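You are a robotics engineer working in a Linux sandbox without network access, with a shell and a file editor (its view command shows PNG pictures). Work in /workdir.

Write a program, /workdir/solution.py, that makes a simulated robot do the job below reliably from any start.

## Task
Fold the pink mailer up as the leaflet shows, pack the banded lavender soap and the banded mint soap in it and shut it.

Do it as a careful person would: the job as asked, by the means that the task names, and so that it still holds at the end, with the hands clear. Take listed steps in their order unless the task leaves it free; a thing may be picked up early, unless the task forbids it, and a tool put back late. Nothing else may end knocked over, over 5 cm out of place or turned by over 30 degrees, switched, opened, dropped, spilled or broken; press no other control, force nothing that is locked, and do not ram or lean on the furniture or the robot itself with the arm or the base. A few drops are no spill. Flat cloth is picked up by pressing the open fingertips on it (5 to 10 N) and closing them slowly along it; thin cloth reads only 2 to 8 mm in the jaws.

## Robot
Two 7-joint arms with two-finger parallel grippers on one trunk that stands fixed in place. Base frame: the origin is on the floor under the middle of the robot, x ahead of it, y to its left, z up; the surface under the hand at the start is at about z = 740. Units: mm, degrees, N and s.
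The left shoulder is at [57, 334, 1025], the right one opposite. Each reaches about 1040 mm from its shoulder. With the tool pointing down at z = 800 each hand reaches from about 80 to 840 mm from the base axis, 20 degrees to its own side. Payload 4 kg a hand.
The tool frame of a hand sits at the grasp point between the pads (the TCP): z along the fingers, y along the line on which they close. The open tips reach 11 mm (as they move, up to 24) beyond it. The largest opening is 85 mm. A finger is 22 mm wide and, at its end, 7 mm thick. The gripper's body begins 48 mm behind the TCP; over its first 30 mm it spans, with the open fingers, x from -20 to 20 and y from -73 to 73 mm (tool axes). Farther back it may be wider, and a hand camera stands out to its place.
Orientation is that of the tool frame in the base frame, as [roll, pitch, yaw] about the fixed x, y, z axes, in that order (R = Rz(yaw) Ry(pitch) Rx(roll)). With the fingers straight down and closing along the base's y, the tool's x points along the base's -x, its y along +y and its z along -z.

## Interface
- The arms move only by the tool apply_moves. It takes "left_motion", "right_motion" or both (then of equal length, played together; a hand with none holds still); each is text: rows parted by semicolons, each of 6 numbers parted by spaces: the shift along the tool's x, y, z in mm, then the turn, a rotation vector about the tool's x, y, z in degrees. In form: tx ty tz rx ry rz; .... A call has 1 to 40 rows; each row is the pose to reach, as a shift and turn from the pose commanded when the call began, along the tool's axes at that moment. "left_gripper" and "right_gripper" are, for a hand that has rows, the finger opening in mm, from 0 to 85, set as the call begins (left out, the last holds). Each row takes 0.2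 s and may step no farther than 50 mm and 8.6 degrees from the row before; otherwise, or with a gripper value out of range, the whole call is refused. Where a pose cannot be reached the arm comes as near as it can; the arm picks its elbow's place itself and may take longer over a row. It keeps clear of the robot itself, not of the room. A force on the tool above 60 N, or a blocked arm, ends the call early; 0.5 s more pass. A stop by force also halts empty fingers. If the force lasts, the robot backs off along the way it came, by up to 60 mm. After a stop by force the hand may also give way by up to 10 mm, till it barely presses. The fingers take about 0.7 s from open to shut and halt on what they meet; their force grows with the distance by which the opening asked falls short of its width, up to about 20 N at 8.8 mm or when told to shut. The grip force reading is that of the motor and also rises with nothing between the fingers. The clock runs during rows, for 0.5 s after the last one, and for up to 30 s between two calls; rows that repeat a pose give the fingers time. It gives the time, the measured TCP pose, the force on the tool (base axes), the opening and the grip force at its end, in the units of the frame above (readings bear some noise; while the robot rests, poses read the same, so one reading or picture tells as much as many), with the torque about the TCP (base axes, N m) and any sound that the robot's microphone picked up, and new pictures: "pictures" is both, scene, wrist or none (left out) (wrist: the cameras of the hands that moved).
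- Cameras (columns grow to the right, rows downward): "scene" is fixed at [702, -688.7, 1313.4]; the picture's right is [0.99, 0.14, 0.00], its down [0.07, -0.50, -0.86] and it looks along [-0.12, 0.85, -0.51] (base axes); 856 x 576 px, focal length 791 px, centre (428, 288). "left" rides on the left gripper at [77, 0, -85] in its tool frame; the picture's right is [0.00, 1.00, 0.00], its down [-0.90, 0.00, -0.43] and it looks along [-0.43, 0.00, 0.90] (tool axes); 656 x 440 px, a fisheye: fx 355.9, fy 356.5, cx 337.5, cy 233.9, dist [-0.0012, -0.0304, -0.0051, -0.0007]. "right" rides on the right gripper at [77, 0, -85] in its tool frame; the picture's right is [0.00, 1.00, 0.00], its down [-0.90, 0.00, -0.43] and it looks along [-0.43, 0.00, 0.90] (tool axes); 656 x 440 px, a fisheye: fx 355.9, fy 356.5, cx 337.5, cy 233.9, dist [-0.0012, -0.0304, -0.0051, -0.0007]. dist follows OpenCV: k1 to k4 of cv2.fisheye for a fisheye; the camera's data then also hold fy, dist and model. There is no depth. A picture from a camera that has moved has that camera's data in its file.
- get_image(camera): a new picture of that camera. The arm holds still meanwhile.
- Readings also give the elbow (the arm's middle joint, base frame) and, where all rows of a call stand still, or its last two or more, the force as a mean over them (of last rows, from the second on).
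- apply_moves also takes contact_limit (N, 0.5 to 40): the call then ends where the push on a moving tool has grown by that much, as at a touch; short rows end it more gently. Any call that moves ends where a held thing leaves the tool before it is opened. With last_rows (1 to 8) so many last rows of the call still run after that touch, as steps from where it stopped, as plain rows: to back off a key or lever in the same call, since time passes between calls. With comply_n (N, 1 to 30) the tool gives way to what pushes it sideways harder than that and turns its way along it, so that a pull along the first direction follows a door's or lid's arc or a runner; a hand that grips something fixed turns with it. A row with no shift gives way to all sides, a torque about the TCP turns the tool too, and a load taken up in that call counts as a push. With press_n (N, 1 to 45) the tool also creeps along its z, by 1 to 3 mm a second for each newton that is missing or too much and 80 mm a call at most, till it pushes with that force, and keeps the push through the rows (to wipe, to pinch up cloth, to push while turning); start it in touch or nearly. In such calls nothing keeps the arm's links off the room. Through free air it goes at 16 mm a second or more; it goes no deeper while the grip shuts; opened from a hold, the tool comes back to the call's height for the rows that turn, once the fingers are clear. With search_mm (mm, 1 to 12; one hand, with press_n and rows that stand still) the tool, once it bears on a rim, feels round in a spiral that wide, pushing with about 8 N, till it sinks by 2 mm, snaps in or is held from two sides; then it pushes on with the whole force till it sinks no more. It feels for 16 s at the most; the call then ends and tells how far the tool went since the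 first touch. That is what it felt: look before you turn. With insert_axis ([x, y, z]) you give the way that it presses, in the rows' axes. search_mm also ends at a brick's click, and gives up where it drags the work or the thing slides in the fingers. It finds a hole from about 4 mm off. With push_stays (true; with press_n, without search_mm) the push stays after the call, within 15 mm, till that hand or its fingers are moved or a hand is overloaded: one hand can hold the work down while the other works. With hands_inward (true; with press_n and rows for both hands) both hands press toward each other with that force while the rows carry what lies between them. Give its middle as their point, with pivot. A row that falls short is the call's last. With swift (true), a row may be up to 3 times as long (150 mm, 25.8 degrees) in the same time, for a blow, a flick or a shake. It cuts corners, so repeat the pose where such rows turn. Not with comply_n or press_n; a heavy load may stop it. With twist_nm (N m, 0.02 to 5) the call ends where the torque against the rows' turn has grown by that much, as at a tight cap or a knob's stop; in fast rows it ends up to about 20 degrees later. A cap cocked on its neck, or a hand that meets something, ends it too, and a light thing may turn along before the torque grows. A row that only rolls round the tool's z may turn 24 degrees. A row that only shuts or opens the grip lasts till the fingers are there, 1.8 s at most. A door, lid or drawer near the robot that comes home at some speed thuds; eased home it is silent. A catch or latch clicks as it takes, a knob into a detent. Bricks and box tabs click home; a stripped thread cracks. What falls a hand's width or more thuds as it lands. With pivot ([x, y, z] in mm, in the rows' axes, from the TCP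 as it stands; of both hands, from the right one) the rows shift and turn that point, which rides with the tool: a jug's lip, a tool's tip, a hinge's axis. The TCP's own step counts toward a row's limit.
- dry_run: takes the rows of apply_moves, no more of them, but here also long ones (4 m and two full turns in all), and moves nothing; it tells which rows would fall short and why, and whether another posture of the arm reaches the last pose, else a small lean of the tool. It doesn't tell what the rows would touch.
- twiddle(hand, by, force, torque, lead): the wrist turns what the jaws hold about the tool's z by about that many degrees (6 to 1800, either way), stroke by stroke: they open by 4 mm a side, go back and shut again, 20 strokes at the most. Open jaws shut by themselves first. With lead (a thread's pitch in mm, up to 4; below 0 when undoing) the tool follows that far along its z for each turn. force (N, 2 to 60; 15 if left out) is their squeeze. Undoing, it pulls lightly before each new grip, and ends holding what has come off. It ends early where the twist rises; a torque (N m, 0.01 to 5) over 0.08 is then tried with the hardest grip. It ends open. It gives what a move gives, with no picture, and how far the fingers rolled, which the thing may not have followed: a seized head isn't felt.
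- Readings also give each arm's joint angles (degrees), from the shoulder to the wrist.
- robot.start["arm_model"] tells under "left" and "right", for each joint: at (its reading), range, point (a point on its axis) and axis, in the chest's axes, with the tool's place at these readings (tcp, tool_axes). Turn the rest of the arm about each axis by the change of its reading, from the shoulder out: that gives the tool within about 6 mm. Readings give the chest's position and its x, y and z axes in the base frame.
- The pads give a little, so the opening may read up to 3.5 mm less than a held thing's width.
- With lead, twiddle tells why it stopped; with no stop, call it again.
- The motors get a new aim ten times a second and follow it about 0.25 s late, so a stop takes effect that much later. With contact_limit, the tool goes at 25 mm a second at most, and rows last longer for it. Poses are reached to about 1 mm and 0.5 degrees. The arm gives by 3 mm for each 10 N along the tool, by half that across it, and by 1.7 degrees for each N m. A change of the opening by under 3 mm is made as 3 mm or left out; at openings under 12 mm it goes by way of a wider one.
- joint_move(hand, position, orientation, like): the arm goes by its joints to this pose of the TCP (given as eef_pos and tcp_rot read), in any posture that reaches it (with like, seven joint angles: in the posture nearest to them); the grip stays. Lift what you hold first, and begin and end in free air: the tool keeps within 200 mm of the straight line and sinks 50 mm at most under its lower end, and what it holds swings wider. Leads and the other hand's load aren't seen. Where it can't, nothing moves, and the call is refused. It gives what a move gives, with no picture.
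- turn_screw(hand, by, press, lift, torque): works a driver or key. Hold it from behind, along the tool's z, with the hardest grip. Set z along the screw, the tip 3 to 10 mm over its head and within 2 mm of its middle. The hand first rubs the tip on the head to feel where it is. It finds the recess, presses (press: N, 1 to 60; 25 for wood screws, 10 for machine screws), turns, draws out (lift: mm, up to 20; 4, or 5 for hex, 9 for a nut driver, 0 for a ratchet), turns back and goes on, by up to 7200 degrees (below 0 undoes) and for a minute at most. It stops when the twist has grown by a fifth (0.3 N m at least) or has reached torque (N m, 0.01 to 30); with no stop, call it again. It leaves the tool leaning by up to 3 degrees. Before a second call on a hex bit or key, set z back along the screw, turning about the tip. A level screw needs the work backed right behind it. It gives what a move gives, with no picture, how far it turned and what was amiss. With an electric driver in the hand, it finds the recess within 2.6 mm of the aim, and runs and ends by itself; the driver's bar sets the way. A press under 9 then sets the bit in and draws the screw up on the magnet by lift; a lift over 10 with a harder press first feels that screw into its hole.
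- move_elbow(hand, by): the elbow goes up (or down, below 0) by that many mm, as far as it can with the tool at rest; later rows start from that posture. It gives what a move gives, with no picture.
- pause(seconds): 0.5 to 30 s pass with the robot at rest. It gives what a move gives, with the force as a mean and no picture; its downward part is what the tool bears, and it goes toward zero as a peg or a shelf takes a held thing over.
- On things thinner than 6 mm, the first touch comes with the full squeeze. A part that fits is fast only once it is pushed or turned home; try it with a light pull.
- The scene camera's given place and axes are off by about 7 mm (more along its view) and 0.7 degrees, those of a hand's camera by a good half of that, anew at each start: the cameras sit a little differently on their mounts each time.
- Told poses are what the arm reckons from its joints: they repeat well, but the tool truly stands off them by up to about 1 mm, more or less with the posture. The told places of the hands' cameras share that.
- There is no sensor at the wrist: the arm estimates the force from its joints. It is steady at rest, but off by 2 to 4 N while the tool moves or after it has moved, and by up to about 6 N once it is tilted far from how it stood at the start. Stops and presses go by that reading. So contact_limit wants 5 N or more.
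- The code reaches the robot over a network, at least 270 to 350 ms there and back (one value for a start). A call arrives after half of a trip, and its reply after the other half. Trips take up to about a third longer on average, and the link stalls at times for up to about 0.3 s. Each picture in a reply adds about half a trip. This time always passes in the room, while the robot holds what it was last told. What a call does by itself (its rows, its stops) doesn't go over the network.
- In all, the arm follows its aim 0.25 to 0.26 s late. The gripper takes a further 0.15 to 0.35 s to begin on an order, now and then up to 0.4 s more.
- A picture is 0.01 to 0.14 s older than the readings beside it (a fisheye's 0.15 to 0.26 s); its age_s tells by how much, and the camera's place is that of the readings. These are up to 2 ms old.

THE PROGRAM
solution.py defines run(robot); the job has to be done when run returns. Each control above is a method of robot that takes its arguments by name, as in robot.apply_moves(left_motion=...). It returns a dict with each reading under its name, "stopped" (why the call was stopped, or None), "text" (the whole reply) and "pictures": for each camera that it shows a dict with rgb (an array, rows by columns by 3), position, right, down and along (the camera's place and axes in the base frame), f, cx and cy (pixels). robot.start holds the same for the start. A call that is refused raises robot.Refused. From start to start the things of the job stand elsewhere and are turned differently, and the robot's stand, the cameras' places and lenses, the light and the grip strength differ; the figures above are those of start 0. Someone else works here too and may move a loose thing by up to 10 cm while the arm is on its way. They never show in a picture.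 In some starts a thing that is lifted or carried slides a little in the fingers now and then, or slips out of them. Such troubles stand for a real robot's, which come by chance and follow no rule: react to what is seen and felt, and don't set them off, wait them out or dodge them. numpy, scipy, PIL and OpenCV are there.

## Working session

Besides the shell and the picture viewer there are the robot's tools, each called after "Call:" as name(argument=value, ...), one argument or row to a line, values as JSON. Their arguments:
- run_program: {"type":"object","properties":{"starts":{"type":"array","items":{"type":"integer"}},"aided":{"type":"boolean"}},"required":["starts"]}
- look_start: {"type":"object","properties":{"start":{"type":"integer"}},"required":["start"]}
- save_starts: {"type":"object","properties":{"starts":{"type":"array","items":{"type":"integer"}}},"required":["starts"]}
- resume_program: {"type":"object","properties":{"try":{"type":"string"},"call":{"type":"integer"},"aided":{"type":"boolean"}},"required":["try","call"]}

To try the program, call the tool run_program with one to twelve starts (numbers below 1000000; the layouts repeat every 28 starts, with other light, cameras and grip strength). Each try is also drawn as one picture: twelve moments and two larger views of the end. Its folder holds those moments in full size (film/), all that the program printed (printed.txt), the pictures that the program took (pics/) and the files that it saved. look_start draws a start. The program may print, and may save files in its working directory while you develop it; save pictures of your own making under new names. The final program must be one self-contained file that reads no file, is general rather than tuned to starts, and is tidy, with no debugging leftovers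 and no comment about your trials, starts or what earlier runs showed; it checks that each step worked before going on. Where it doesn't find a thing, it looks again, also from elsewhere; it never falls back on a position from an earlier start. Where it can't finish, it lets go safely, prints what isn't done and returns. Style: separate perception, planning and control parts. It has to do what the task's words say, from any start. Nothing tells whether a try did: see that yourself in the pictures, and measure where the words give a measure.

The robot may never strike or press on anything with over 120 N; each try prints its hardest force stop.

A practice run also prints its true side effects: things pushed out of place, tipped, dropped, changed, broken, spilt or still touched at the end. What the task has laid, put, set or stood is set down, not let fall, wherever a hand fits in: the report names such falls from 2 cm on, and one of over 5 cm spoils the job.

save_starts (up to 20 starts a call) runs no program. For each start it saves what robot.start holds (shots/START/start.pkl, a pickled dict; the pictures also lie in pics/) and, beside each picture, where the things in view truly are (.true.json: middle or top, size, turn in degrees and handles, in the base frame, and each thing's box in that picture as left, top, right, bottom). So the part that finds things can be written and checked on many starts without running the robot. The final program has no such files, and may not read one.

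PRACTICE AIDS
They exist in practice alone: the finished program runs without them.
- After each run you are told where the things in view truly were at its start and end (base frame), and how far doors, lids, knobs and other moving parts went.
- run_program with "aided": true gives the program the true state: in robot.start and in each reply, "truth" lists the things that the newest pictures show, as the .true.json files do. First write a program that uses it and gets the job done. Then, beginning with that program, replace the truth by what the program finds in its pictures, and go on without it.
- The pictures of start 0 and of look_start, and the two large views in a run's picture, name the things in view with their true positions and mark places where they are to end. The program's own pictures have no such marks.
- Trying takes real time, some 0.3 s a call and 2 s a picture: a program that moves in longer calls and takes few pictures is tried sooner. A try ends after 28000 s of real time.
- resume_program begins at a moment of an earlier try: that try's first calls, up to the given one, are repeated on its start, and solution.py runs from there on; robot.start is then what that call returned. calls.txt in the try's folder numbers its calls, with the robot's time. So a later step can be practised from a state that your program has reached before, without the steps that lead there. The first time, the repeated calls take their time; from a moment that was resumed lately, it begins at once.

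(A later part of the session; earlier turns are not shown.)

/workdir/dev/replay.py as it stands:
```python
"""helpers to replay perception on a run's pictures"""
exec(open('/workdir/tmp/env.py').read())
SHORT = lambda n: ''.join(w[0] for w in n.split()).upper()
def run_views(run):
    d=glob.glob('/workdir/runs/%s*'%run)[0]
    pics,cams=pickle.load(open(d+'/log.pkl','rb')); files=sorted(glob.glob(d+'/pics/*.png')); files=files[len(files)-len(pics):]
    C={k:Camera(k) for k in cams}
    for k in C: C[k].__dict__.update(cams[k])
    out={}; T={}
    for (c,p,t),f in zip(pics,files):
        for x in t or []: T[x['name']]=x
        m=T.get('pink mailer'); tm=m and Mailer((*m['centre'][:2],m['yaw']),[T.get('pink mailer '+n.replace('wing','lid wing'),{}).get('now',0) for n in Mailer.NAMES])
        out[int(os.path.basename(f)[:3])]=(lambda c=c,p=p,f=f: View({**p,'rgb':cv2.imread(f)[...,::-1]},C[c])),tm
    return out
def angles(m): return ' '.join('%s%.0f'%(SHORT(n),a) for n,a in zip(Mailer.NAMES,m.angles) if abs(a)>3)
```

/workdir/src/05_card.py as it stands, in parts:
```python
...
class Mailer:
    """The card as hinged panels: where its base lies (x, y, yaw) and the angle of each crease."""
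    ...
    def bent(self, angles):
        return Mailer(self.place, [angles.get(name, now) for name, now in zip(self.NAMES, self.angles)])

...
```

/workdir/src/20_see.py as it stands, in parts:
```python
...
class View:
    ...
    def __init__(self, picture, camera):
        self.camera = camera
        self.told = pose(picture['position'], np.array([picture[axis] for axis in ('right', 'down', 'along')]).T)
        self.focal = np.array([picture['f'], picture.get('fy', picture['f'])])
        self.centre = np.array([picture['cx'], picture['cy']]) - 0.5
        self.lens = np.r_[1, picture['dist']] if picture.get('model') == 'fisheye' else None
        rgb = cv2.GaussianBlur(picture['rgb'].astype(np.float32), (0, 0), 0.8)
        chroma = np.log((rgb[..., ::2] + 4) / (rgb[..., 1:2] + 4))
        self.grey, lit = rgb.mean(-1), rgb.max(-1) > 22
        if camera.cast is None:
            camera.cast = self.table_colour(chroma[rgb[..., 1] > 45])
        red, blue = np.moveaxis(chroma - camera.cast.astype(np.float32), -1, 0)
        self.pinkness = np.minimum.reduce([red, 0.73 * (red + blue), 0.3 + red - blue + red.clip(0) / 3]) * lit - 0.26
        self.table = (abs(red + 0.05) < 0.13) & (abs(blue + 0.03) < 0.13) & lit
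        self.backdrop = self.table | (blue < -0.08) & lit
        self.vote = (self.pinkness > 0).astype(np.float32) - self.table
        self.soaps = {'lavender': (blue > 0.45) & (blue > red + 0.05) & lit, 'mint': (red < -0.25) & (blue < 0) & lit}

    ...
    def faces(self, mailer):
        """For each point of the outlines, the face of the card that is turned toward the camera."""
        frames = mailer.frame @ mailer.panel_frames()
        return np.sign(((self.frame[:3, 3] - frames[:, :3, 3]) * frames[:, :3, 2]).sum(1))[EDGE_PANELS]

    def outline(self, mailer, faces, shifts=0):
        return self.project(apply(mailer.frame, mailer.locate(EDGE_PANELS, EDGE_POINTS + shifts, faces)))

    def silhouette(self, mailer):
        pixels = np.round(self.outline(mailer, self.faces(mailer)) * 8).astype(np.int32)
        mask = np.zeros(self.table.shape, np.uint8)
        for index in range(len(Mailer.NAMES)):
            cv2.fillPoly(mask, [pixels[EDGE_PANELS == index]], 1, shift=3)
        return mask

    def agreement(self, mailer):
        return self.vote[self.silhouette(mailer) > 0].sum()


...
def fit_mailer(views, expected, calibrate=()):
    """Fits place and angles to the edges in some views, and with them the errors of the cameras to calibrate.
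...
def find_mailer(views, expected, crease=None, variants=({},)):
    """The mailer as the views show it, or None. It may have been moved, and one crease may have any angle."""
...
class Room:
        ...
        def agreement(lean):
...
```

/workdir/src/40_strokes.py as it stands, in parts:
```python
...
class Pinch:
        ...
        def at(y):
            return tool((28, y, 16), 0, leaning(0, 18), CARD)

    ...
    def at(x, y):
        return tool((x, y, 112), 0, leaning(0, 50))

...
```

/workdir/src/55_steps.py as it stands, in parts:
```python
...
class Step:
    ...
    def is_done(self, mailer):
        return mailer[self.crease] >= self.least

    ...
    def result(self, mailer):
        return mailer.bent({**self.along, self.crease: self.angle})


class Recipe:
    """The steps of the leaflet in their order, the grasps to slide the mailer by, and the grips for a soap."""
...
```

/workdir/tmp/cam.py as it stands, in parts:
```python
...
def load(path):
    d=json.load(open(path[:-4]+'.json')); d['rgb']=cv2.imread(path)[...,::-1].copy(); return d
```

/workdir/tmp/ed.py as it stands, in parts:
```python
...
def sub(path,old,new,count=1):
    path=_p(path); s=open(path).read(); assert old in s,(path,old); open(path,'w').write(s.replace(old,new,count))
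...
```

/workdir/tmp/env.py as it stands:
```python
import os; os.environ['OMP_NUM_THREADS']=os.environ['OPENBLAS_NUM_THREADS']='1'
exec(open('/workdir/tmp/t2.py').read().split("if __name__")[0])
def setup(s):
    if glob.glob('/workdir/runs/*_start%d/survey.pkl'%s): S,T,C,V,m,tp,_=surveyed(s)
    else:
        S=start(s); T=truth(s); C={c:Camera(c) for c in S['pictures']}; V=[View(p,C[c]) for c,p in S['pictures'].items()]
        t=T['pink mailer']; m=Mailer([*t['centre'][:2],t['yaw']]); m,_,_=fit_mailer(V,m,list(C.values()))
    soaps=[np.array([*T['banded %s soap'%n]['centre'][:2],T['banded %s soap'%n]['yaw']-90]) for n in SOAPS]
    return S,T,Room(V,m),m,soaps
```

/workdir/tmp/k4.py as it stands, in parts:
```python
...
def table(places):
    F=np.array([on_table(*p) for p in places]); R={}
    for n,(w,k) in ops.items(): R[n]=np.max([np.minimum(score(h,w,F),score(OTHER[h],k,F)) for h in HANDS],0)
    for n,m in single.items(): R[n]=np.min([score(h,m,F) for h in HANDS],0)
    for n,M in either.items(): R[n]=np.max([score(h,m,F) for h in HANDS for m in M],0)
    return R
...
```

```bash
cd /workdir && ls runs/078*/ && tail -40 runs/078_start345*/printed.txt && cat dev/log.py
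```

```text
runs/078_start345/:
calls.txt
film
film.png
log.pkl
pics
printed.txt
route_342.pkl
route_362.pkl
solution.py
state_000.pkl
state_018.pkl
state_060.pkl
state_079.pkl
state_147.pkl
state_165.pkl
state_207.pkl
state_217.pkl
state_241.pkl
state_251.pkl
state_261.pkl
state_281.pkl
state_290.pkl
state_323.pkl
state_332.pkl
state_355.pkl
state_375.pkl
state_500.pkl

runs/078_start362/:
calls.txt
film
film.png
log.pkl
pics
printed.txt
solution.py
state_000.pkl
state_018.pkl
state_072.pkl
state_088.pkl
state_129.pkl
state_149.pkl
state_173.pkl
state_182.pkl
state_207.pkl
state_228.pkl
state_237.pkl
state_290.pkl
state_299.pkl
state_352.pkl
state_374.pkl
state_398.pkl
state_416.pkl
state_524.pkl
[0 0s] finding the things: [ 357.2 -106.1  -92.2]  l [456. 248.  37.] m [ 594. -260.    4.]
[18 49s] front wall: pick l l t0 s50 sc14 w50 STOP[28] stopped in row 18 (left hand): the force on the tool changed by as muc G30l H[ 0  4 10]>[ 0  2 11]/8x1 L38r  slidePl [ 357. -107.  -92.]>[380.  30. -60.] L44l  G44l H[ 0  6 23]>[ 1  3 29]/13x1 L51r  S51r L60r FW=40 
[60 160s] front wall: G61l H[-2  0 20]>[ 0  0 25]/10x1 L70r  S70r L79r FW=81 
[79 204s] back wall: G81r H[-3 -5 26]>[-2 -3 34]/17x2 L91l  S91l L102l BW=2 
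Trouble in folding the back wall: it stands at 2 degrees
[103 270s] back wall: L106l BW=2  G106r H[-5 -7 29]>[-2 -2 32]/16x2 L115l  S115l L125l BW=1 
Trouble in folding the back wall: it stands at 1 degrees
[126 314s] back wall: L129l BW=1  G129r H[-4 -7 30]>[-2 -2 32]/16x2 L137l  S137l L147l BW=26 
[147 358s] back wall: G148r H[-4 -1 30]>[-2  0 30]/11x1 L156l  S156l L165l BW=99 
[165 416s] right back ear: STOP[166] stopped in row 3 (right hand): the held thing left the tool; the comma G167r L177l  slider [390.  -7. -81.]>[480.   0. -90.] L182l  G186l L195r  S195r rtr2(r9 x2) L207r RBE=83 
[207 555s] right front ear: S207r L217r RFE=83 
[217 590s] left back ear: G220r L230l  S230l rtl1(r7 x2) L241l LBE=81 
[241 666s] left front ear: S241l L251l LFE=81 
[251 704s] back wall: S251l L261l BW=91 
[261 734s] left outer wall: S261l STOP[267] stopped in row 10 (left hand): the held thing left the tool; the comma L281l LOW=87 
[281 784s] left outer wall: S281l heard:click, click L290l LOW=87 
[290 808s] right outer wall: G293l H[-2  2 16]>[-3  2 23]/12x1 L303r  S303r STOP[313] stopped in row 3 (right hand): the held thing left the tool; the comma heard:click, click L323r ROW=88 
[323 894s] right outer wall: S323r L332r ROW=87 
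[332 919s] packing the lavender soap: STOP[333] stopped in row 2 (left hand): the held thing left the tool; the comman pick l l t8 s50 sc14 w50 STOP[348] stopped in row 18 (left hand): the force on the tool changed by as muc L355l 
[355 975s] packing the mint soap: pick m r t8 s50 sc14 w50 STOP[368] stopped in row 18 (right hand): the force on the tool changed by as mu L375r 
[375 1025s] tuck flap: G375l L385r  slidel [489.  -5. -90.]>[520.  -0. -90.] L390r  G393r H[-4 -2 18]>[-3  0 23]/13x1 L403l  S403l L417l TF=0 
Trouble in folding the tuck flap: it stands at 0 degrees
STOP[418] stopped in row 2 (right hand): the held thing left the tool; the comma [420 1158s] tuck flap: L423l TF=0  G423r H[-3 -2 20]>[-2 -2 23]/12x1 L431l  S431l L445l TF=0 
Trouble in folding the tuck flap: it stands at 0 degrees
STOP[446] stopped in row 2 (right hand): the held thing left the tool; the comma [448 1220s] tuck flap: L451l TF=0  G451r H[-3 -2 20]>[-2 -1 23]/12x1 L459l  S459l L473l TF=0 
Trouble in folding the tuck flap: it stands at 0 degrees
[475 1280s] tuck flap: L478l TF=0  G478r H[-4 -2 18]>[-3 -2 24]/13x1 L486l  S486l L500l TF=0 
Trouble in folding the tuck flap: it stands at 0 degrees
[500 1336s] taking the hands away: STOP[501] stopped in row 2 (right hand): the held thing left the tool; the comma
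Not done: folding the tuck flap, folding the right wing, folding the left wing, folding the lid
calls 505 sim 1351 real 1982 {'apply_moves': [353, 1010], 'joint_move': [42, 268], 'pause': [10, 70]}

# ---- development wrapper
import time, pickle, traceback, zlib, base64
np.set_printoptions(precision=1, suppress=True, linewidth=200)
OFFLINE = False
SHORT = lambda n: ''.join(w[0] for w in n.split()).upper()

class DevJob(Job):
    VERBOSE = False
    def __init__(self, robot):
        super().__init__(robot)
        self.truth, self.line, self.t0, self.n = {}, [], time.time(), 0
        self.spent = {}
        hands = self.hands; call, picture = hands.call, hands.picture
        def note(o):
            self.n += 1
            for t in o.get('truth') or []: self.truth[t['name']] = t
        def call2(control, **kw):
            t = hands.reading['time_s']
            try: return call(control, **kw)
            finally:
                c = self.spent.setdefault(control, [0, 0]); c[0] += 1; c[1] += round(hands.reading['time_s'] - t)
                note(hands.reading)
                if hands.reading['stopped']: self.say('STOP[%d] %s' % (self.n, hands.reading['stopped'][:70]))
                if hands.reading.get('heard'): self.say('heard:' + hands.reading['heard'])
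        def picture2(camera):
            o = robot.get_image(camera=camera); note(o); self.pics.append((camera, o['pictures'][camera], o.get('truth'))); return o['pictures'][camera]
        bear = hands.bear_down
        def bear2(hand, force, idle):
            f0, n0 = hands.force(hand) - idle, self.n
            if OFFLINE: return
            try: bear(hand, force, idle)
            finally: self.say('H%s>%s/%.0f' % (f0.round().astype(int), (hands.force(hand) - idle).round().astype(int), hands.give(hand)[2]) + 'x%d' % (self.n - n0))
        hands.bear_down = bear2
        hands.call, hands.picture, self.pics = call2, picture2, []
        route = self.planner.route
        def route2(trip):
            r = route(trip)
            if r.score < -8: pickle.dump({**trip.__dict__, 'mailer': (trip.mailer.place, trip.mailer.angles)}, open('%sroute_%03d.pkl' % ('/workdir/tmp/' * OFFLINE, self.n), 'wb'))
            self.last_route[trip.hand] = 'rt%s%.0f(%s)' % (trip.hand[0], r.score, self.why(trip, r)) if r.score < 4 or self.VERBOSE else None
            return r
        self.last_route, self.index = {}, 0
        if 'STATE' in globals(): self.restore(pickle.loads(zlib.decompress(base64.b64decode(STATE))))
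        self.planner.route = route2
    def why(self, trip, r):
        P = self.planner; arm = P.arms[trip.hand]; others, joints, now, poses, mailer, other_holds = trip.others, trip.joints, trip.now, trip.poses, trip.mailer, trip.other_holds
        drop, q = r.swings[-1]; course, short = arm.follow(q[None], key_poses([drop] + poses)[None]); balls = arm.balls(course)
        risen, sh = arm.follow(joints[None], key_poses([now, r.rise])[None]); legs = [risen[0, -1]] + [q for _, q in r.swings]
        sw = min(P.swing_clearance(trip, a, b[None], keep_out(mailer))[0] for a, b in zip(legs, legs[1:]))
        v = dict(j=arm.margin(course).min(), t=trunk_clearance(balls).min() / 2, r=P.room.clearance(balls, RADII).min() / 2 + 5, a=arm_clearance(balls, others, not other_holds).min() / 2 + 5, sw=sw - 15, sh=15 - 3 * short[0], up=15 - 3 * sh[0])
        return ' '.join('%s%.0f' % (k, x + 15 * (k == 'sw')) for k, x in v.items() if x < 12) + ' x%d' % len(r.swings) * (len(r.swings) > 1)
    def travel(self, hand, *a, **k):
        self.last_route[hand] = None
        try: super().travel(hand, *a, **k)
        finally:
            if self.last_route.get(hand): self.say(self.last_route[hand])
    def grasps(self):
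        K = self.recipe; return K.pinches + K.presses + [g for s in K.walls + K.lid for g, _ in s.ways] + K.far_presses
    def save(self, name):
        R = self.planner.room; self.index += 1
        pickle.dump(dict(index=self.index - 1, n=self.n, cameras={k: c.__dict__ for k, c in self.cameras.items()}, place=self.mailer.place, angles=self.mailer.angles, soaps=self.soaps, packed=self.packed,
                         heights=R.heights.astype(np.int16), table=np.array(R.table, np.uint8), grasp=None if self.grasp is None else self.grasps().index(self.grasp), grasp_place=self.grasp_place,
                         aim=self.hands.aim, commanded=self.hands.commanded, width=self.hands.width), open('state_%03d.pkl' % self.n, 'wb'))
    def restore(self, s):
        for k, c in self.cameras.items(): c.__dict__.update(s['cameras'][k])
        self.mailer = Mailer(s['place'], s['angles']); self.soaps, self.packed, self.index, self.n = s['soaps'], s['packed'], s['index'], s['n']
        def carve(R, *a): R.heights, R.table = s['heights'].astype(float), s['table']
        old, Room.carve = Room.carve, carve; self.planner.room = Room([0]); Room.carve = old; self.sites = Sites(self.planner)
        self.grasp, self.grasp_place = None if s['grasp'] is None else self.grasps()[s['grasp']], s['grasp_place']
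        if s['aim']: self.hands.aim, self.hands.commanded, self.hands.width = s['aim'], s['commanded'], s['width']
    def tasks(self): return list(super().tasks())[self.index:]
    def say(self, text): self.line.append(text)
    def flush(self):
        if self.line: print(' '.join(self.line), flush=True); self.line = []
    def true_mailer(self):
        t = self.truth.get('pink mailer')
        if t is None: return None
        return Mailer((*t['centre'][:2], t['yaw']), [self.truth.get('pink mailer ' + n.replace('wing', 'lid wing'), {}).get('now', 0) for n in Mailer.NAMES])
    def errors(self):
        t = self.true_mailer()
        if t is None: return ''
        d = place_of(inverse(t.frame) @ self.mailer.frame)
        return 'e(%.1f %.1f %.1f)' % tuple(d) + ''.join(' %s%.0f/%.0f' % (SHORT(n), a, b) for n, a, b in zip(Mailer.NAMES, self.mailer.angles, t.angles) if abs(a - b) > 7)
    def look(self, hand, camera=-90, crease=None, variants=({},)):
        try: view = super().look(hand, camera, crease, variants)
        finally: self.say('L%d%s' % (self.n, hand[0]) + (' %s=%.0f' % (SHORT(crease), self.mailer[crease]) if crease else '') + ' ' + self.errors())
        return view
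    def survey(self):
        super().survey(); self.say('%s %s' % (self.mailer.place, self.errors()))
        for n, p in self.soaps.items():
            t = self.truth.get('banded %s soap' % n)
            self.say('%s %s' % (n[0], p.round()) + (' e%s' % np.r_[p[:2] - t['centre'][:2], wrap(p[2] + 90 - t['yaw'], 180)] if t else ''))
    def slide(self, grasp, path):
        self.say('slide%s%s %s>%s' % ('P' * (grasp in self.recipe.presses), grasp.hand[0], self.mailer.place.round(), path[-1].round())); super().slide(grasp, path)
    def pick_up(self, name, grips, halves=()):
        pick = super().pick_up(name, grips, halves)
        self.say('pick %s %s t%d s%d sc%.0f w%.0f' % (name[0], pick.hand[0], pick.grip.tilt, pick.grip.size, pick.score, self.hands.opening(pick.hand))); return pick
    def perform(self, stroke, *a, **k):
        self.say(('G' if isinstance(stroke, Grasp) else 'S') + '%d%s' % (self.n, stroke.hand[0])); super().perform(stroke, *a, **k)
    def persist(self, name, task):
        def task2(again):
            self.say('[%d %.0fs] %s:' % (self.n, self.hands.reading['time_s'], name.replace('folding the ', '')))
            if not again and not OFFLINE: self.save(name)
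            try: task(again=again)
            finally: self.flush()
        return super().persist(name, task2)

def run(robot):
    job = DevJob(robot)
    try: experiment(job) if 'experiment' in globals() else job.run()
    except Exception: job.flush(); print(traceback.format_exc()[-1200:])
    t = job.true_mailer()
    if t is not None: print(' '.join('%s%.0f' % (SHORT(n), a) for n, a in zip(Mailer.NAMES[1:], t.angles[1:])))
    print('calls', job.n, 'sim %.0f real %.0f' % (job.hands.reading['time_s'], time.time() - job.t0), job.spent)
    if not OFFLINE:
        pickle.dump(([(c, {k: v for k, v in p.items() if k != 'rgb'}, t) for c, p, t in job.pics], {k: c.__dict__ for k, c in job.cameras.items()}), open('log.pkl', 'wb'))

def show(J, tag, names='BW L LW LOW LWT LIW LFE LBE', hand=None):
    t = J.true_mailer(); a = dict(zip(map(SHORT, Mailer.NAMES), t.angles)); r = J.hands.reading
    print(tag, ' '.join('%s%.0f' % (n, a[n]) for n in names.split()), *([] if hand is None else ['w%.1f' % J.hands.opening(hand), 'give', J.mailer.frame[:3, :3].T @ J.hands.give(hand)]), *J.line, flush=True); J.line = []
def stepwise(J, stroke, names, tag=''):
    F = J.mailer.frame; J.travel(stroke.hand, [F @ p for p in poses_of(stroke.moves)])
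    for i, m in enumerate(stroke.moves):
        J.hands.play(stroke.hand, [m], F); show(J, '%s%d' % (tag, i), names, stroke.hand)
def watch(J, tag, names, n=4, dt=3):
    out = []
    for i in range(n):
        t = J.true_mailer(); a = dict(zip(map(SHORT, Mailer.NAMES), t.angles)); out.append('/'.join('%.1f' % a[n] for n in names.split())); J.hands.call('pause', seconds=dt)
    print(tag, names, *out, flush=True)
def go(J, hand, moves, names, tag):
    s = Stroke(hand, moves); F = J.mailer.frame; H = J.hands; J.travel(hand, [F @ p for p in poses_of(s.moves)])
    for i, m in enumerate(s.moves):
        H.play(hand, [m], F); J.say('F%s' % (F[:3, :3].T @ H.reading[hand + '_force']).round()); show(J, '%s%d' % (tag, i), names, hand)
```

```bash
cd /workdir && cat > tmp/p3.py <<'EOF'
exec(open('/workdir/dev/replay.py').read())
import time
def st(run,n):
    s=pickle.load(open(glob.glob('/workdir/runs/%s*/state_%03d.pkl'%(run,n))[0],'rb')); return Mailer(s['place'],s['angles'])
tiles=[]
for run,n,ks in (('078_start345',500,(455,456)),('078_start362',524,(477,478))):
    V=run_views(run); exp=st(run,n).bent({'tuck flap':56})
    views=[V[k][0]() for k in ks]
    m,h,mi=fit_mailer(views,exp); print(run,m.place,angles(m),h,mi)
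    print([ (a,[int(v.agreement(m.bent({'tuck flap':a}))) for v in views]) for a in range(0,100,12)])
    for k,v in zip(ks,views):
        f=glob.glob('/workdir/runs/%s*/pics/%03d_*.png'%(run,k))[0]; im=cv2.imread(f)
        vv=np.zeros_like(im); vv[v.vote>0]=(255,0,255); vv[v.vote<0]=(0,120,0)
        for mm,c in ((m,(0,255,255)),(m.bent({'tuck flap':0}),(255,255,0))):
            for p in v.outline(mm,v.faces(mm)): cv2.circle(vv,tuple(np.round(p).astype(int)),1,c,-1)
        tiles.append(np.hstack([cv2.resize(im,(656,440)),cv2.resize(vv,(656,440))]))
cv2.imwrite('tmp/a.png',np.vstack(tiles))
EOF
python tmp/p3.py
```

```text
078_start345 [519.8  -5.5 -89.9] FW88 BW89 TF56 LOW87 LWT106 LIW84 LFE93 LBE90 ROW89 RWT103 RIW83 RFE97 RBE83 254 27
[(0, [19317, 3789]), (12, [18051, 3781]), (24, [16738, 3747]), (36, [16249, 3625]), (48, [16238, 3645]), (60, [16222, 3643]), (72, [16216, 3643]), (84, [16185, 3637]), (96, [16125, 3634])]
078_start362 [ 564.8 -269.2  -87.4] FW88 BW88 TF56 LOW89 LWT88 LIW99 LFE83 LBE84 ROW88 RWT112 RIW89 RFE101 RBE90 356 58
[(0, [17903, 23382]), (12, [17936, 23155]), (24, [17584, 23038]), (36, [16555, 23025]), (48, [16469, 22707]), (60, [16406, 22922]), (72, [16392, 22852]), (84, [16374, 22818]), (96, [16318, 22802])]
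```

View /workdir/tmp/a.png

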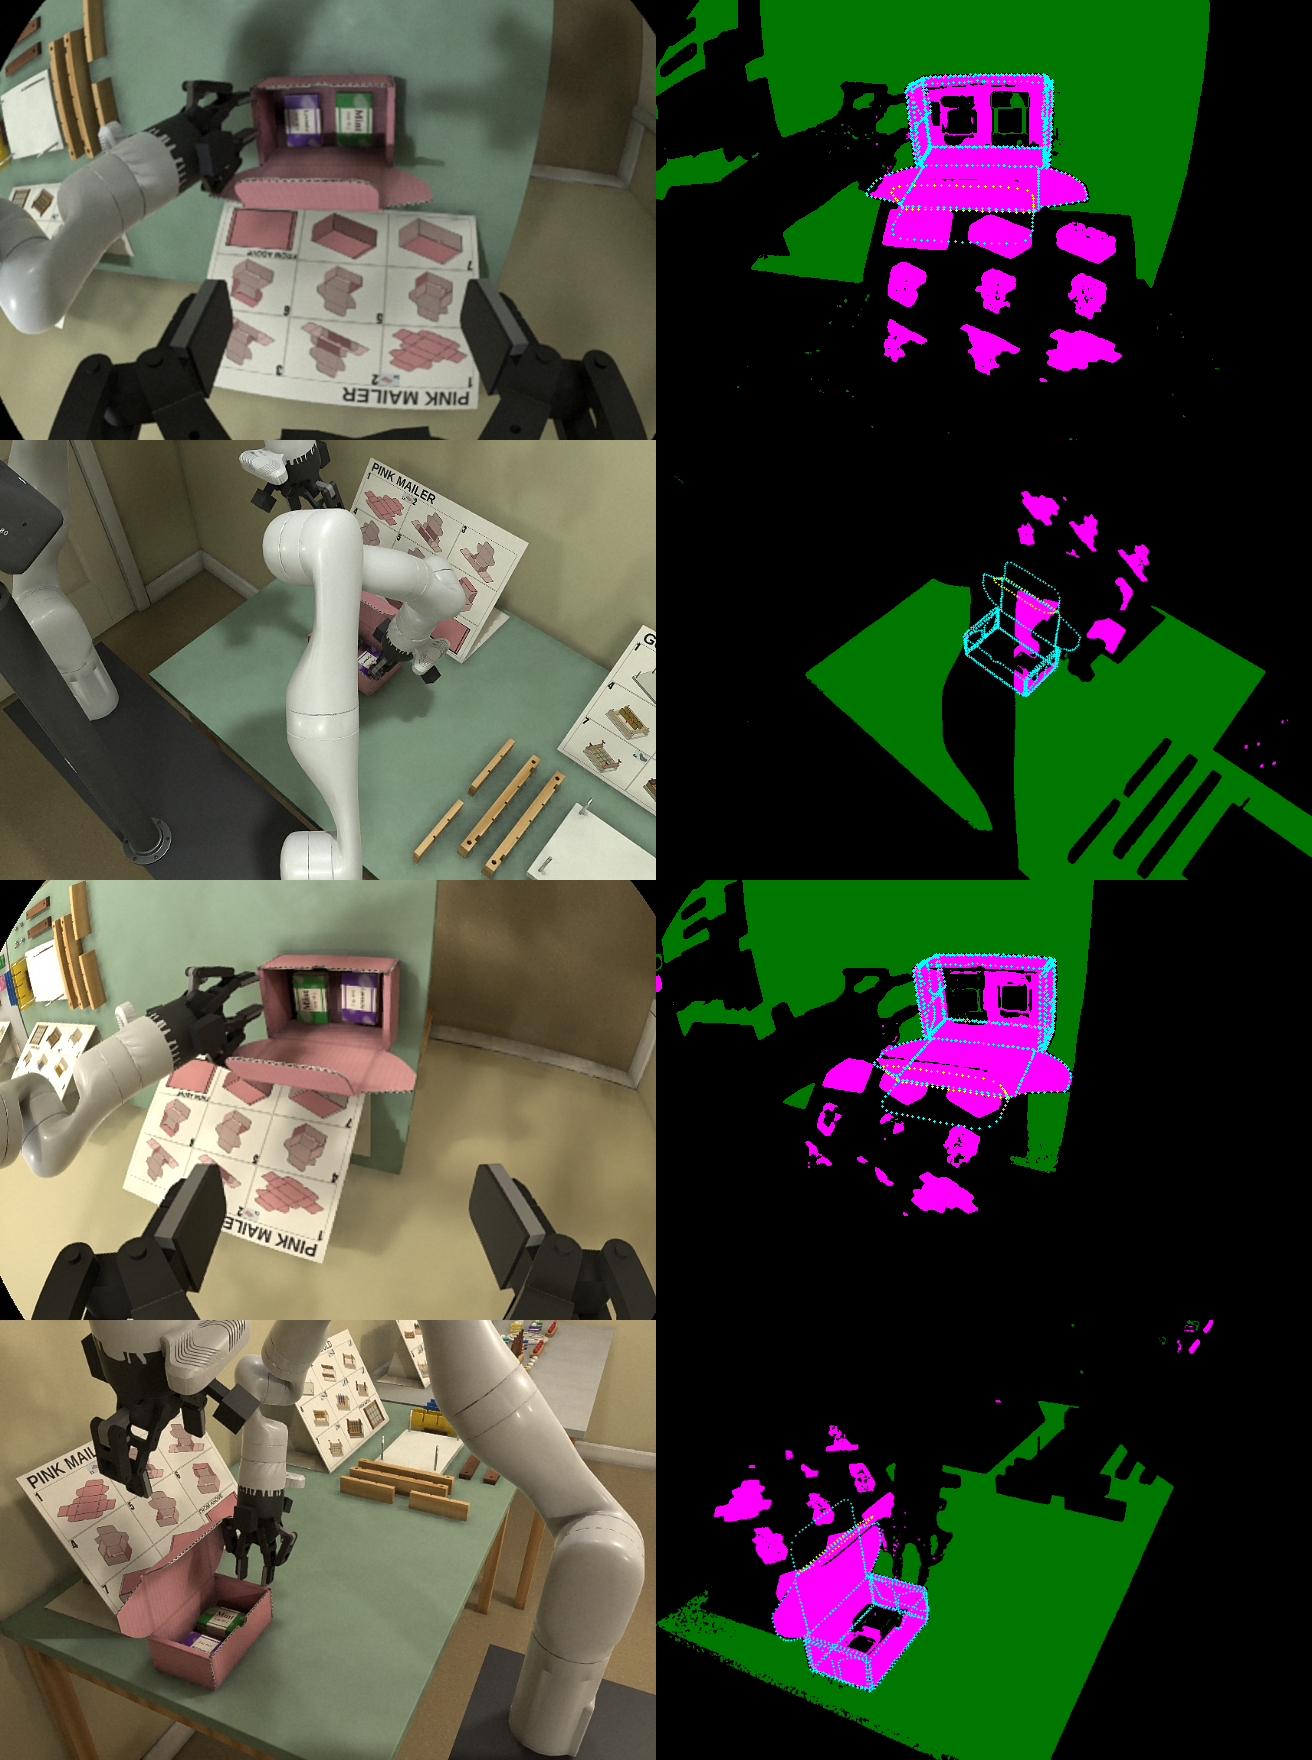

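```bash
cd /workdir && ls runs/ | tail -40 && cat tmp/env.py tmp/ed.py && nproc && for d in runs/*/; do [ -f $d/log.pkl ] && echo $d $(ls $d/pics | wc -l); done | tail -40
```

```text
045_start245
046_start245
047_start245
048_start245
049_start245
050_start245
051_start245
052_start245
053_start245
054_start245
055_start245
056_start282
056_start289
056_start299
056_start304
057_start304
058_start304
059_start299
060_start299
061_start299
062_start299
063_start299
064_start299
065_start299
066_start299
067_start311
067_start327
068_start327
069_start327
070_start327
071_start323
071_start332
072_start323
073_start332
074_start332
075_start332
076_start332
077_start332
078_start345
078_start362
import os; os.environ['OMP_NUM_THREADS']=os.environ['OPENBLAS_NUM_THREADS']='1'
exec(open('/workdir/tmp/t2.py').read().split("if __name__")[0])
def setup(s):
    if glob.glob('/workdir/runs/*_start%d/survey.pkl'%s): S,T,C,V,m,tp,_=surveyed(s)
    else:
        S=start(s); T=truth(s); C={c:Camera(c) for c in S['pictures']}; V=[View(p,C[c]) for c,p in S['pictures'].items()]
        t=T['pink mailer']; m=Mailer([*t['centre'][:2],t['yaw']]); m,_,_=fit_mailer(V,m,list(C.values()))
    soaps=[np.array([*T['banded %s soap'%n]['centre'][:2],T['banded %s soap'%n]['yaw']-90]) for n in SOAPS]
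    return S,T,Room(V,m),m,soaps
def _p(path): return '/workdir/'+path if '/' in path else '/workdir/src/%s.py'%path
def sub(path,old,new,count=1):
    path=_p(path); s=open(path).read(); assert old in s,(path,old); open(path,'w').write(s.replace(old,new,count))
def cut(path,first,last,new):
    path=_p(path); s=open(path).read(); a=s.index(first); b=s.index(last,a) if last else len(s); open(path,'w').write(s[:a]+new+s[b:])
2
runs/045_start245/ 150
runs/046_start245/ 10
runs/047_start245/ 10
runs/048_start245/ 10
runs/049_start245/ 10
runs/050_start245/ 6
runs/051_start245/ 6
runs/052_start245/ 58
runs/053_start245/ 34
runs/054_start245/ 38
runs/055_start245/ 38
runs/056_start282/ 172
runs/056_start289/ 146
runs/056_start299/ 126
runs/056_start304/ 72
runs/057_start304/ 6
runs/058_start304/ 6
runs/059_start299/ 14
runs/060_start299/ 2
runs/061_start299/ 4
runs/062_start299/ 6
runs/063_start299/ 2
runs/064_start299/ 2
runs/065_start299/ 34
runs/066_start299/ 18
runs/067_start311/ 162
runs/067_start327/ 122
runs/068_start327/ 30
runs/069_start327/ 30
runs/070_start327/ 28
runs/071_start323/ 96
runs/071_start332/ 188
runs/072_start323/ 22
runs/073_start332/ 22
runs/074_start332/ 32
runs/075_start332/ 22
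runs/076_start332/ 18
runs/077_start332/ 68
runs/078_start345/ 206
runs/078_start362/ 210
```

```bash
cd /workdir && python - <<'EOF'
exec(open('tmp/ed.py').read())
sub('20_see',"""        self.vote = (self.pinkness > 0).astype(np.float32) - self.table
""","""        pink = (self.pinkness > 0).astype(np.uint8)
        self.vote = pink - self.table.astype(np.float32)
        # The leaflet's drawings are pink as well; the paper that shows between them gives them away.
        between = cv2.morphologyEx(pink, cv2.MORPH_CLOSE, np.ones((31, 31))) > pink
        paper = between & ~self.table & (self.grey > 0.9 * np.percentile(self.grey[pink > 0], 60) if pink.any() else False)
        self.paper = cv2.erode(paper.astype(np.uint8), np.ones((3, 3))) > 0
""")
sub('20_see',"""        return self.vote[self.silhouette(mailer) > 0].sum()""","""        covered = self.silhouette(mailer) > 0
        return self.vote[covered].sum() - 8 * self.paper[covered].sum()""")
EOF
sed -i 's/vv\[v.vote<0\]=(0,120,0)/vv[v.vote<0]=(0,120,0); vv[v.paper]=(255,255,255)/' tmp/p3.py; python tmp/p3.py
```

```text
078_start345 [519.8  -5.5 -89.9] FW88 BW89 TF56 LOW87 LWT106 LIW84 LFE93 LBE90 ROW89 RWT103 RIW83 RFE97 RBE83 254 27
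[(0, [7357, 2285]), (12, [7627, 2277]), (24, [8954, 2243]), (36, [11705, 2121]), (48, [11758, 2141]), (60, [11774, 2139]), (72, [11768, 2139]), (84, [11737, 2133]), (96, [11677, 2130])]
078_start362 [ 564.8 -269.2  -87.4] FW88 BW88 TF56 LOW89 LWT88 LIW99 LFE83 LBE84 ROW88 RWT112 RIW89 RFE101 RBE90 356 58
[(0, [6959, 15822]), (12, [9944, 15723]), (24, [11928, 15966]), (36, [12227, 17353]), (48, [12301, 18091]), (60, [12262, 18226]), (72, [12248, 18164]), (84, [12230, 18146]), (96, [12214, 18154])]
```

View /workdir/tmp/a.png

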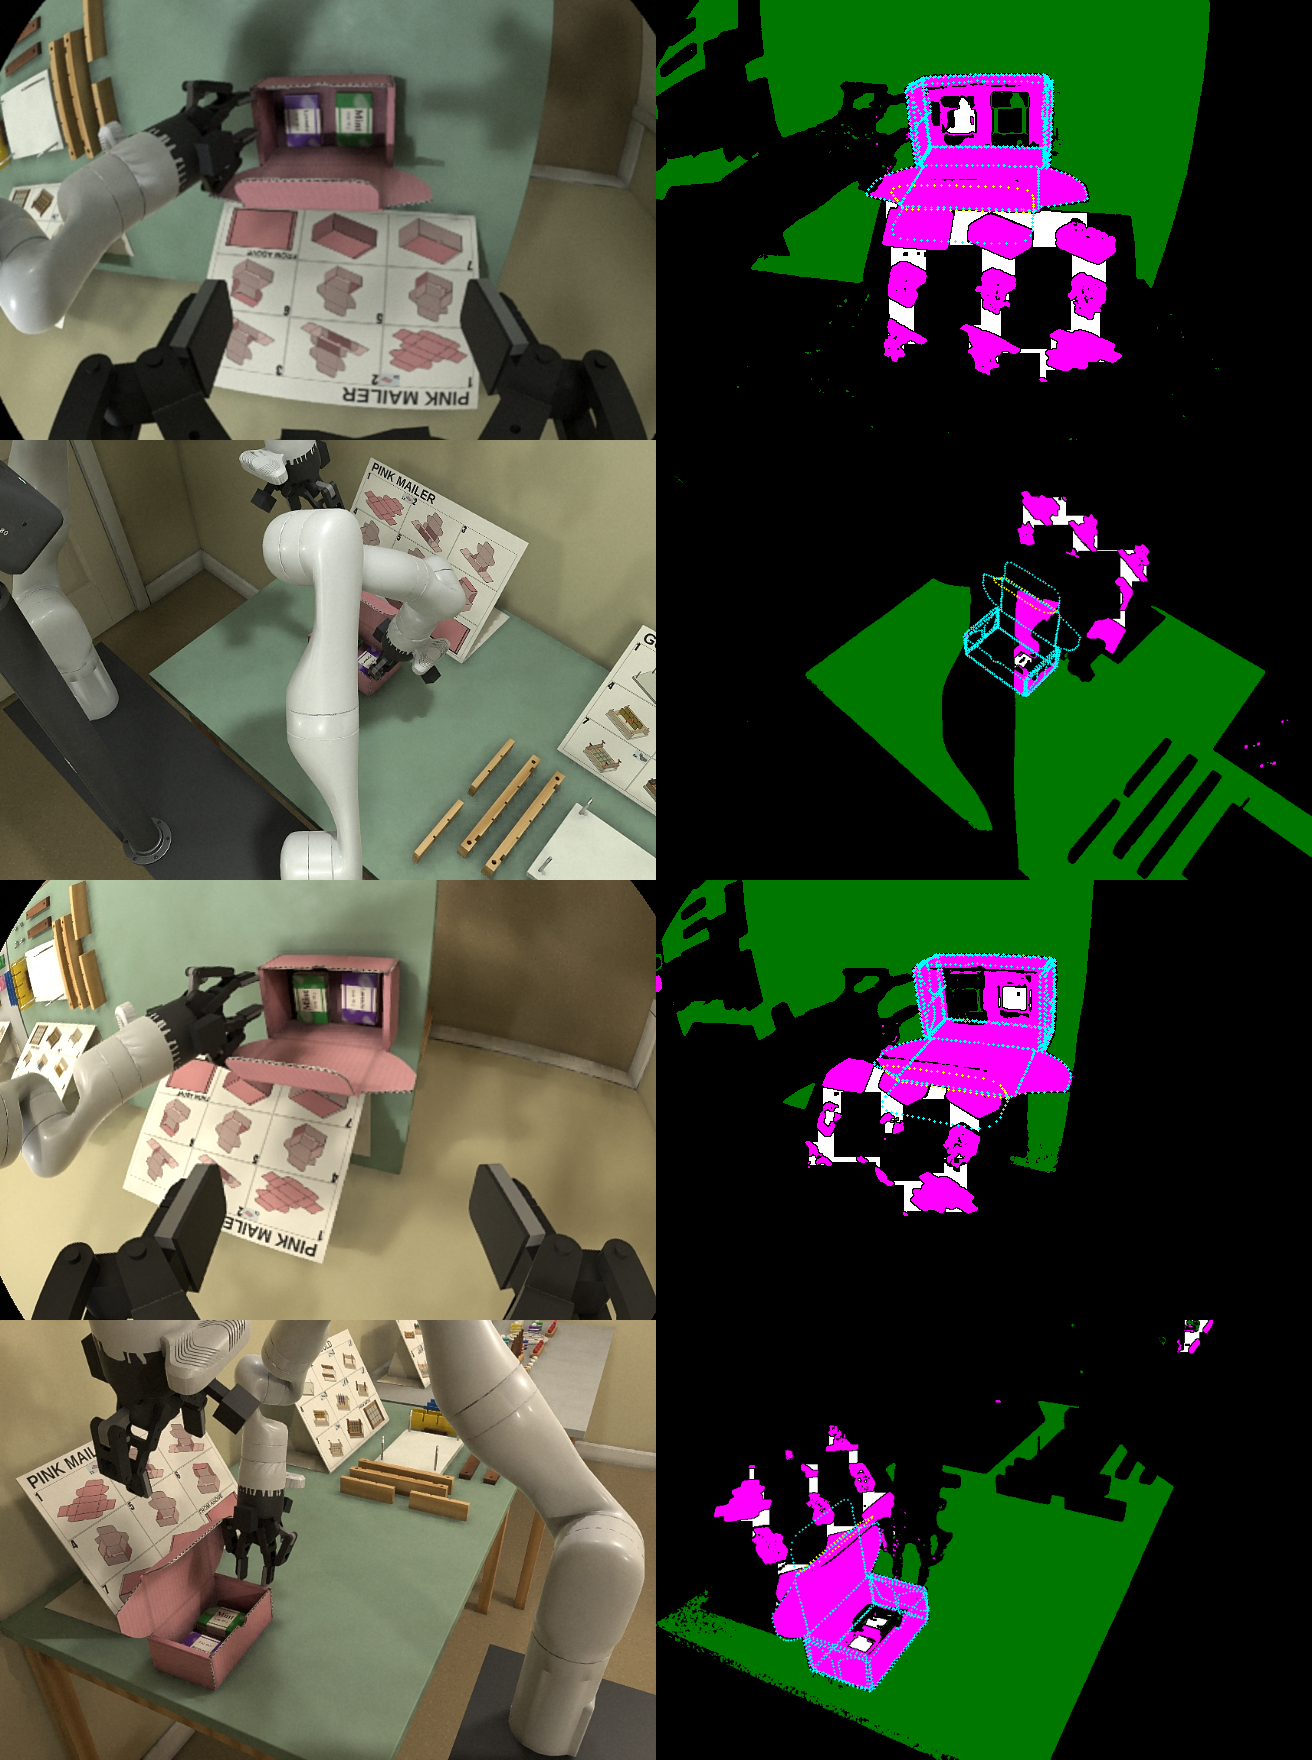

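```bash
cd /workdir && sed -i 's/np.ones((31, 31))/np.ones((41, 41))/' src/20_see.py && cat > dev/regress.py <<'EOF'
exec(open('/workdir/dev/replay.py').read())
import sys,time
K=Recipe(); steps=K.walls+K.lid
for run in sys.argv[1:]:
    V=run_views(run); ks=sorted(V); d=glob.glob('/workdir/runs/%s*'%run)[0]
    kind={int(os.path.basename(f)[:3]):f.split('_')[-1][:-4] for f in glob.glob(d+'/pics/*.png')}
    pairs=[(a,b) for a,b in zip(ks,ks[1:]) if kind[a]!='scene' and kind[b]=='scene' and V[b][1] is not None]
    out=[]; done=set()
    for A,B in zip(pairs,pairs[1:]):
        ta,tb=V[A[1]][1],V[B[1]][1]
        for i,s in enumerate(steps):
            if i in done or not(ta[s.crease]<s.least-8 and tb[s.crease]>=s.least): continue
            done.add(i)
            res=[]
            for P,t in ((B,tb),(A,ta)):
                views=[V[k][0]() for k in P]
                exp=s.result(ta.at(t.place+(1,1,.5)))
                m=find_mailer(views,exp,s.crease,s.variants)
                ok=m is not None and s.is_done(m)==s.is_done(t)
                res.append('%s/%.0f%s'%('None' if m is None else '%.0f'%m[s.crease],t[s.crease],'' if ok else '!!'))
            out.append('%s[%d] %s'%(SHORT(s.crease),B[0],' '.join(res)))
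    print(run,' | '.join(out),flush=True)
EOF
ls -d runs/0[0-4]*/ | while read d; do [ -f $d/log.pkl ] && echo $d $(ls $d/pics | wc -l); done | awk '$2>100'
(timeout 560 python dev/regress.py 056_start282 056_start289 > tmp/r1.txt 2>&1 &) ; timeout 560 python dev/regress.py 067_start311 071_start332; cat tmp/r1.txt
```

```text
runs/042_start22/ 152
runs/045_start237/ 166
runs/045_start245/ 150
067_start311 FW[45] 39/40 0/0 | FW[72] 83/81 40/40 | BW[98] 25/25 0/0 | BW[140] 99/98 22/22 | BW[140] 98/98 22/22 | RBE[163] 81/81 81/-41!! | RFE[174] 83/80 0/-8 | LBE[199] 83/84 82/-41!! | LFE[210] 81/83 82/-8!! | LOW[265] 87/90 0/0 | LOW[265] 120/90 0/0 | ROW[309] 87/90 0/0 | ROW[309] 129/90 0/0 | TF[393] 58/58 0/0 | RW[419] 98/102 0/-2 | LW[445] 99/102 0/-1 | L[465] 88/91 0/-1
071_start332 FW[77] 40/40 -0/0 | FW[96] 81/81 40/40 | BW[232] 24/24 0/0 | BW[251] 99/99 23/23 | BW[251] 98/99 23/23 | RBE[274] 83/86 82/-42!! | RFE[285] 82/84 82/-6!! | LBE[310] 83/86 82/-42!! | LFE[320] 80/82 82/-6!!
056_start282 FW[43] 38/38 4/0 | FW[63] 82/82 38/38 | BW[105] 25/25 1/0 | BW[125] 99/99 24/23 | BW[125] 99/99 24/23 | RBE[196] 82/86 82/-43!! | RFE[207] 82/81 82/-9!! | LBE[235] 82/85 82/-43!! | LFE[246] 81/82 82/-9!! | LOW[276] 87/90 0/0 | LOW[276] 93/90 0/0 | ROW[327] 89/90 0/0 | ROW[327] 90/90 0/0 | TF[411] 56/58 0/1 | RW[421] 98/102 0/-1 | LW[445] 99/102 0/-1 | L[464] 95/90 0/-1
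056_start289 FW[87] 39/39 0/0 | FW[105] 81/81 39/39 | BW[148] 25/25 1/0 | BW[166] 100/99 23/23 | BW[166] 99/99 23/23 | RBE[209] 83/85 82/-43!! | RFE[220] 82/83 82/-6!!
```

```bash
cd /workdir && cat > tmp/p4.py <<'EOF'
exec(open('/workdir/dev/replay.py').read())
K=Recipe(); steps=K.walls+K.lid
for run,cases in (('067_start311',((163,4),(199,6))),('056_start282',((196,4),(235,6)))):
    V=run_views(run); ks=sorted(V)
    for b,i in cases:
        j=ks.index(b); s=steps[i]
        for P in (ks[j:j+2],ks[j-2:j]):
            t=V[P[1]][1]; views=[V[k][0]() for k in P]; ta=V[ks[j-1]][1]
            m,h,mi=fit_mailer(views,s.result(ta.at(t.place)))
            print(run,P,angles(t),'|',angles(m),h,mi)
            base=sum(v.agreement(m) for v in views)
            print('   ',[(a,[int(v.agreement(m.bent({s.crease:a}))-v.agreement(m)) for v in views]) for a in (-48,-24,0,24,48,66,100)])
EOF
python tmp/p4.py
```

```text
067_start311 [163, 164] FW90 BW81 LFE-8 LBE-41 RFE-8 RBE81 | FW89 BW82 LFE-8 LBE-40 RFE-7 RBE81 359 6
    [(-48, [-433, -860]), (-24, [-783, -208]), (0, [-818, 30]), (24, [-521, 4]), (48, [-225, 0]), (66, [-76, 0]), (100, [-32, 0])]
067_start311 [150, 151] FW90 BW94 LFE-8 LBE-41 RFE-8 RBE-41 | FW90 BW93 LFE-8 LBE-40 RFE-7 RBE81 339 25
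    [(-48, [206, 171]), (-24, [75, -24]), (0, [-133, 10]), (24, [24, 2]), (48, [52, 0]), (66, [38, 0]), (100, [-8, 0])]
067_start311 [199, 200] FW90 BW82 LFE-8 LBE84 RFE80 RBE81 | FW89 BW81 LFE-8 LBE83 RFE81 RBE81 402 7
    [(-48, [-417, -1057]), (-24, [-771, -572]), (0, [-785, 11]), (24, [-492, 0]), (48, [-209, 0]), (66, [-67, 0]), (100, [-20, 0])]
067_start311 [187, 188] FW90 BW82 LFE-8 LBE-41 RFE80 RBE81 | FW89 BW82 LFE-7 LBE82 RFE81 RBE81 364 37
    [(-48, [426, 710]), (-24, [237, 595]), (0, [44, 20]), (24, [101, 0]), (48, [146, 0]), (66, [87, 0]), (100, [-44, 0])]
056_start282 [196, 197] FW90 BW87 LFE-9 LBE-43 RFE-9 RBE86 | FW91 BW88 LFE-9 LBE-45 RFE-8 RBE82 354 8
    [(-48, [-634, -81]), (-24, [-832, -56]), (0, [-666, -143]), (24, [-288, -117]), (48, [-56, -45]), (66, [-13, -13]), (100, [-1, -30])]
056_start282 [184, 185] FW90 BW92 LFE-9 LBE-43 RFE-9 RBE-43 | FW91 BW92 LFE-9 LBE-45 RFE-8 RBE82 330 31
    [(-48, [606, 45]), (-24, [313, 7]), (0, [69, -170]), (24, [119, -98]), (48, [34, -39]), (66, [-3, -17]), (100, [-5, 19])]
056_start282 [235, 236] FW90 BW88 LFE-9 LBE85 RFE81 RBE85 | FW92 BW87 LFE-8 LBE82 RFE81 RBE85 356 4
    [(-48, [-52, -633]), (-24, [-240, -709]), (0, [-244, -496]), (24, [-105, -163]), (48, [-27, 9]), (66, [-2, -3]), (100, [-37, 5])]
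056_start282 [223, 224] FW90 BW87 LFE-9 LBE-43 RFE81 RBE86 | FW92 BW87 LFE-9 LBE82 RFE81 RBE84 335 36
    [(-48, [41, 599]), (-24, [-62, 382]), (0, [-88, 157]), (24, [-11, 122]), (48, [32, 2]), (66, [24, 5]), (100, [-33, -5])]
```

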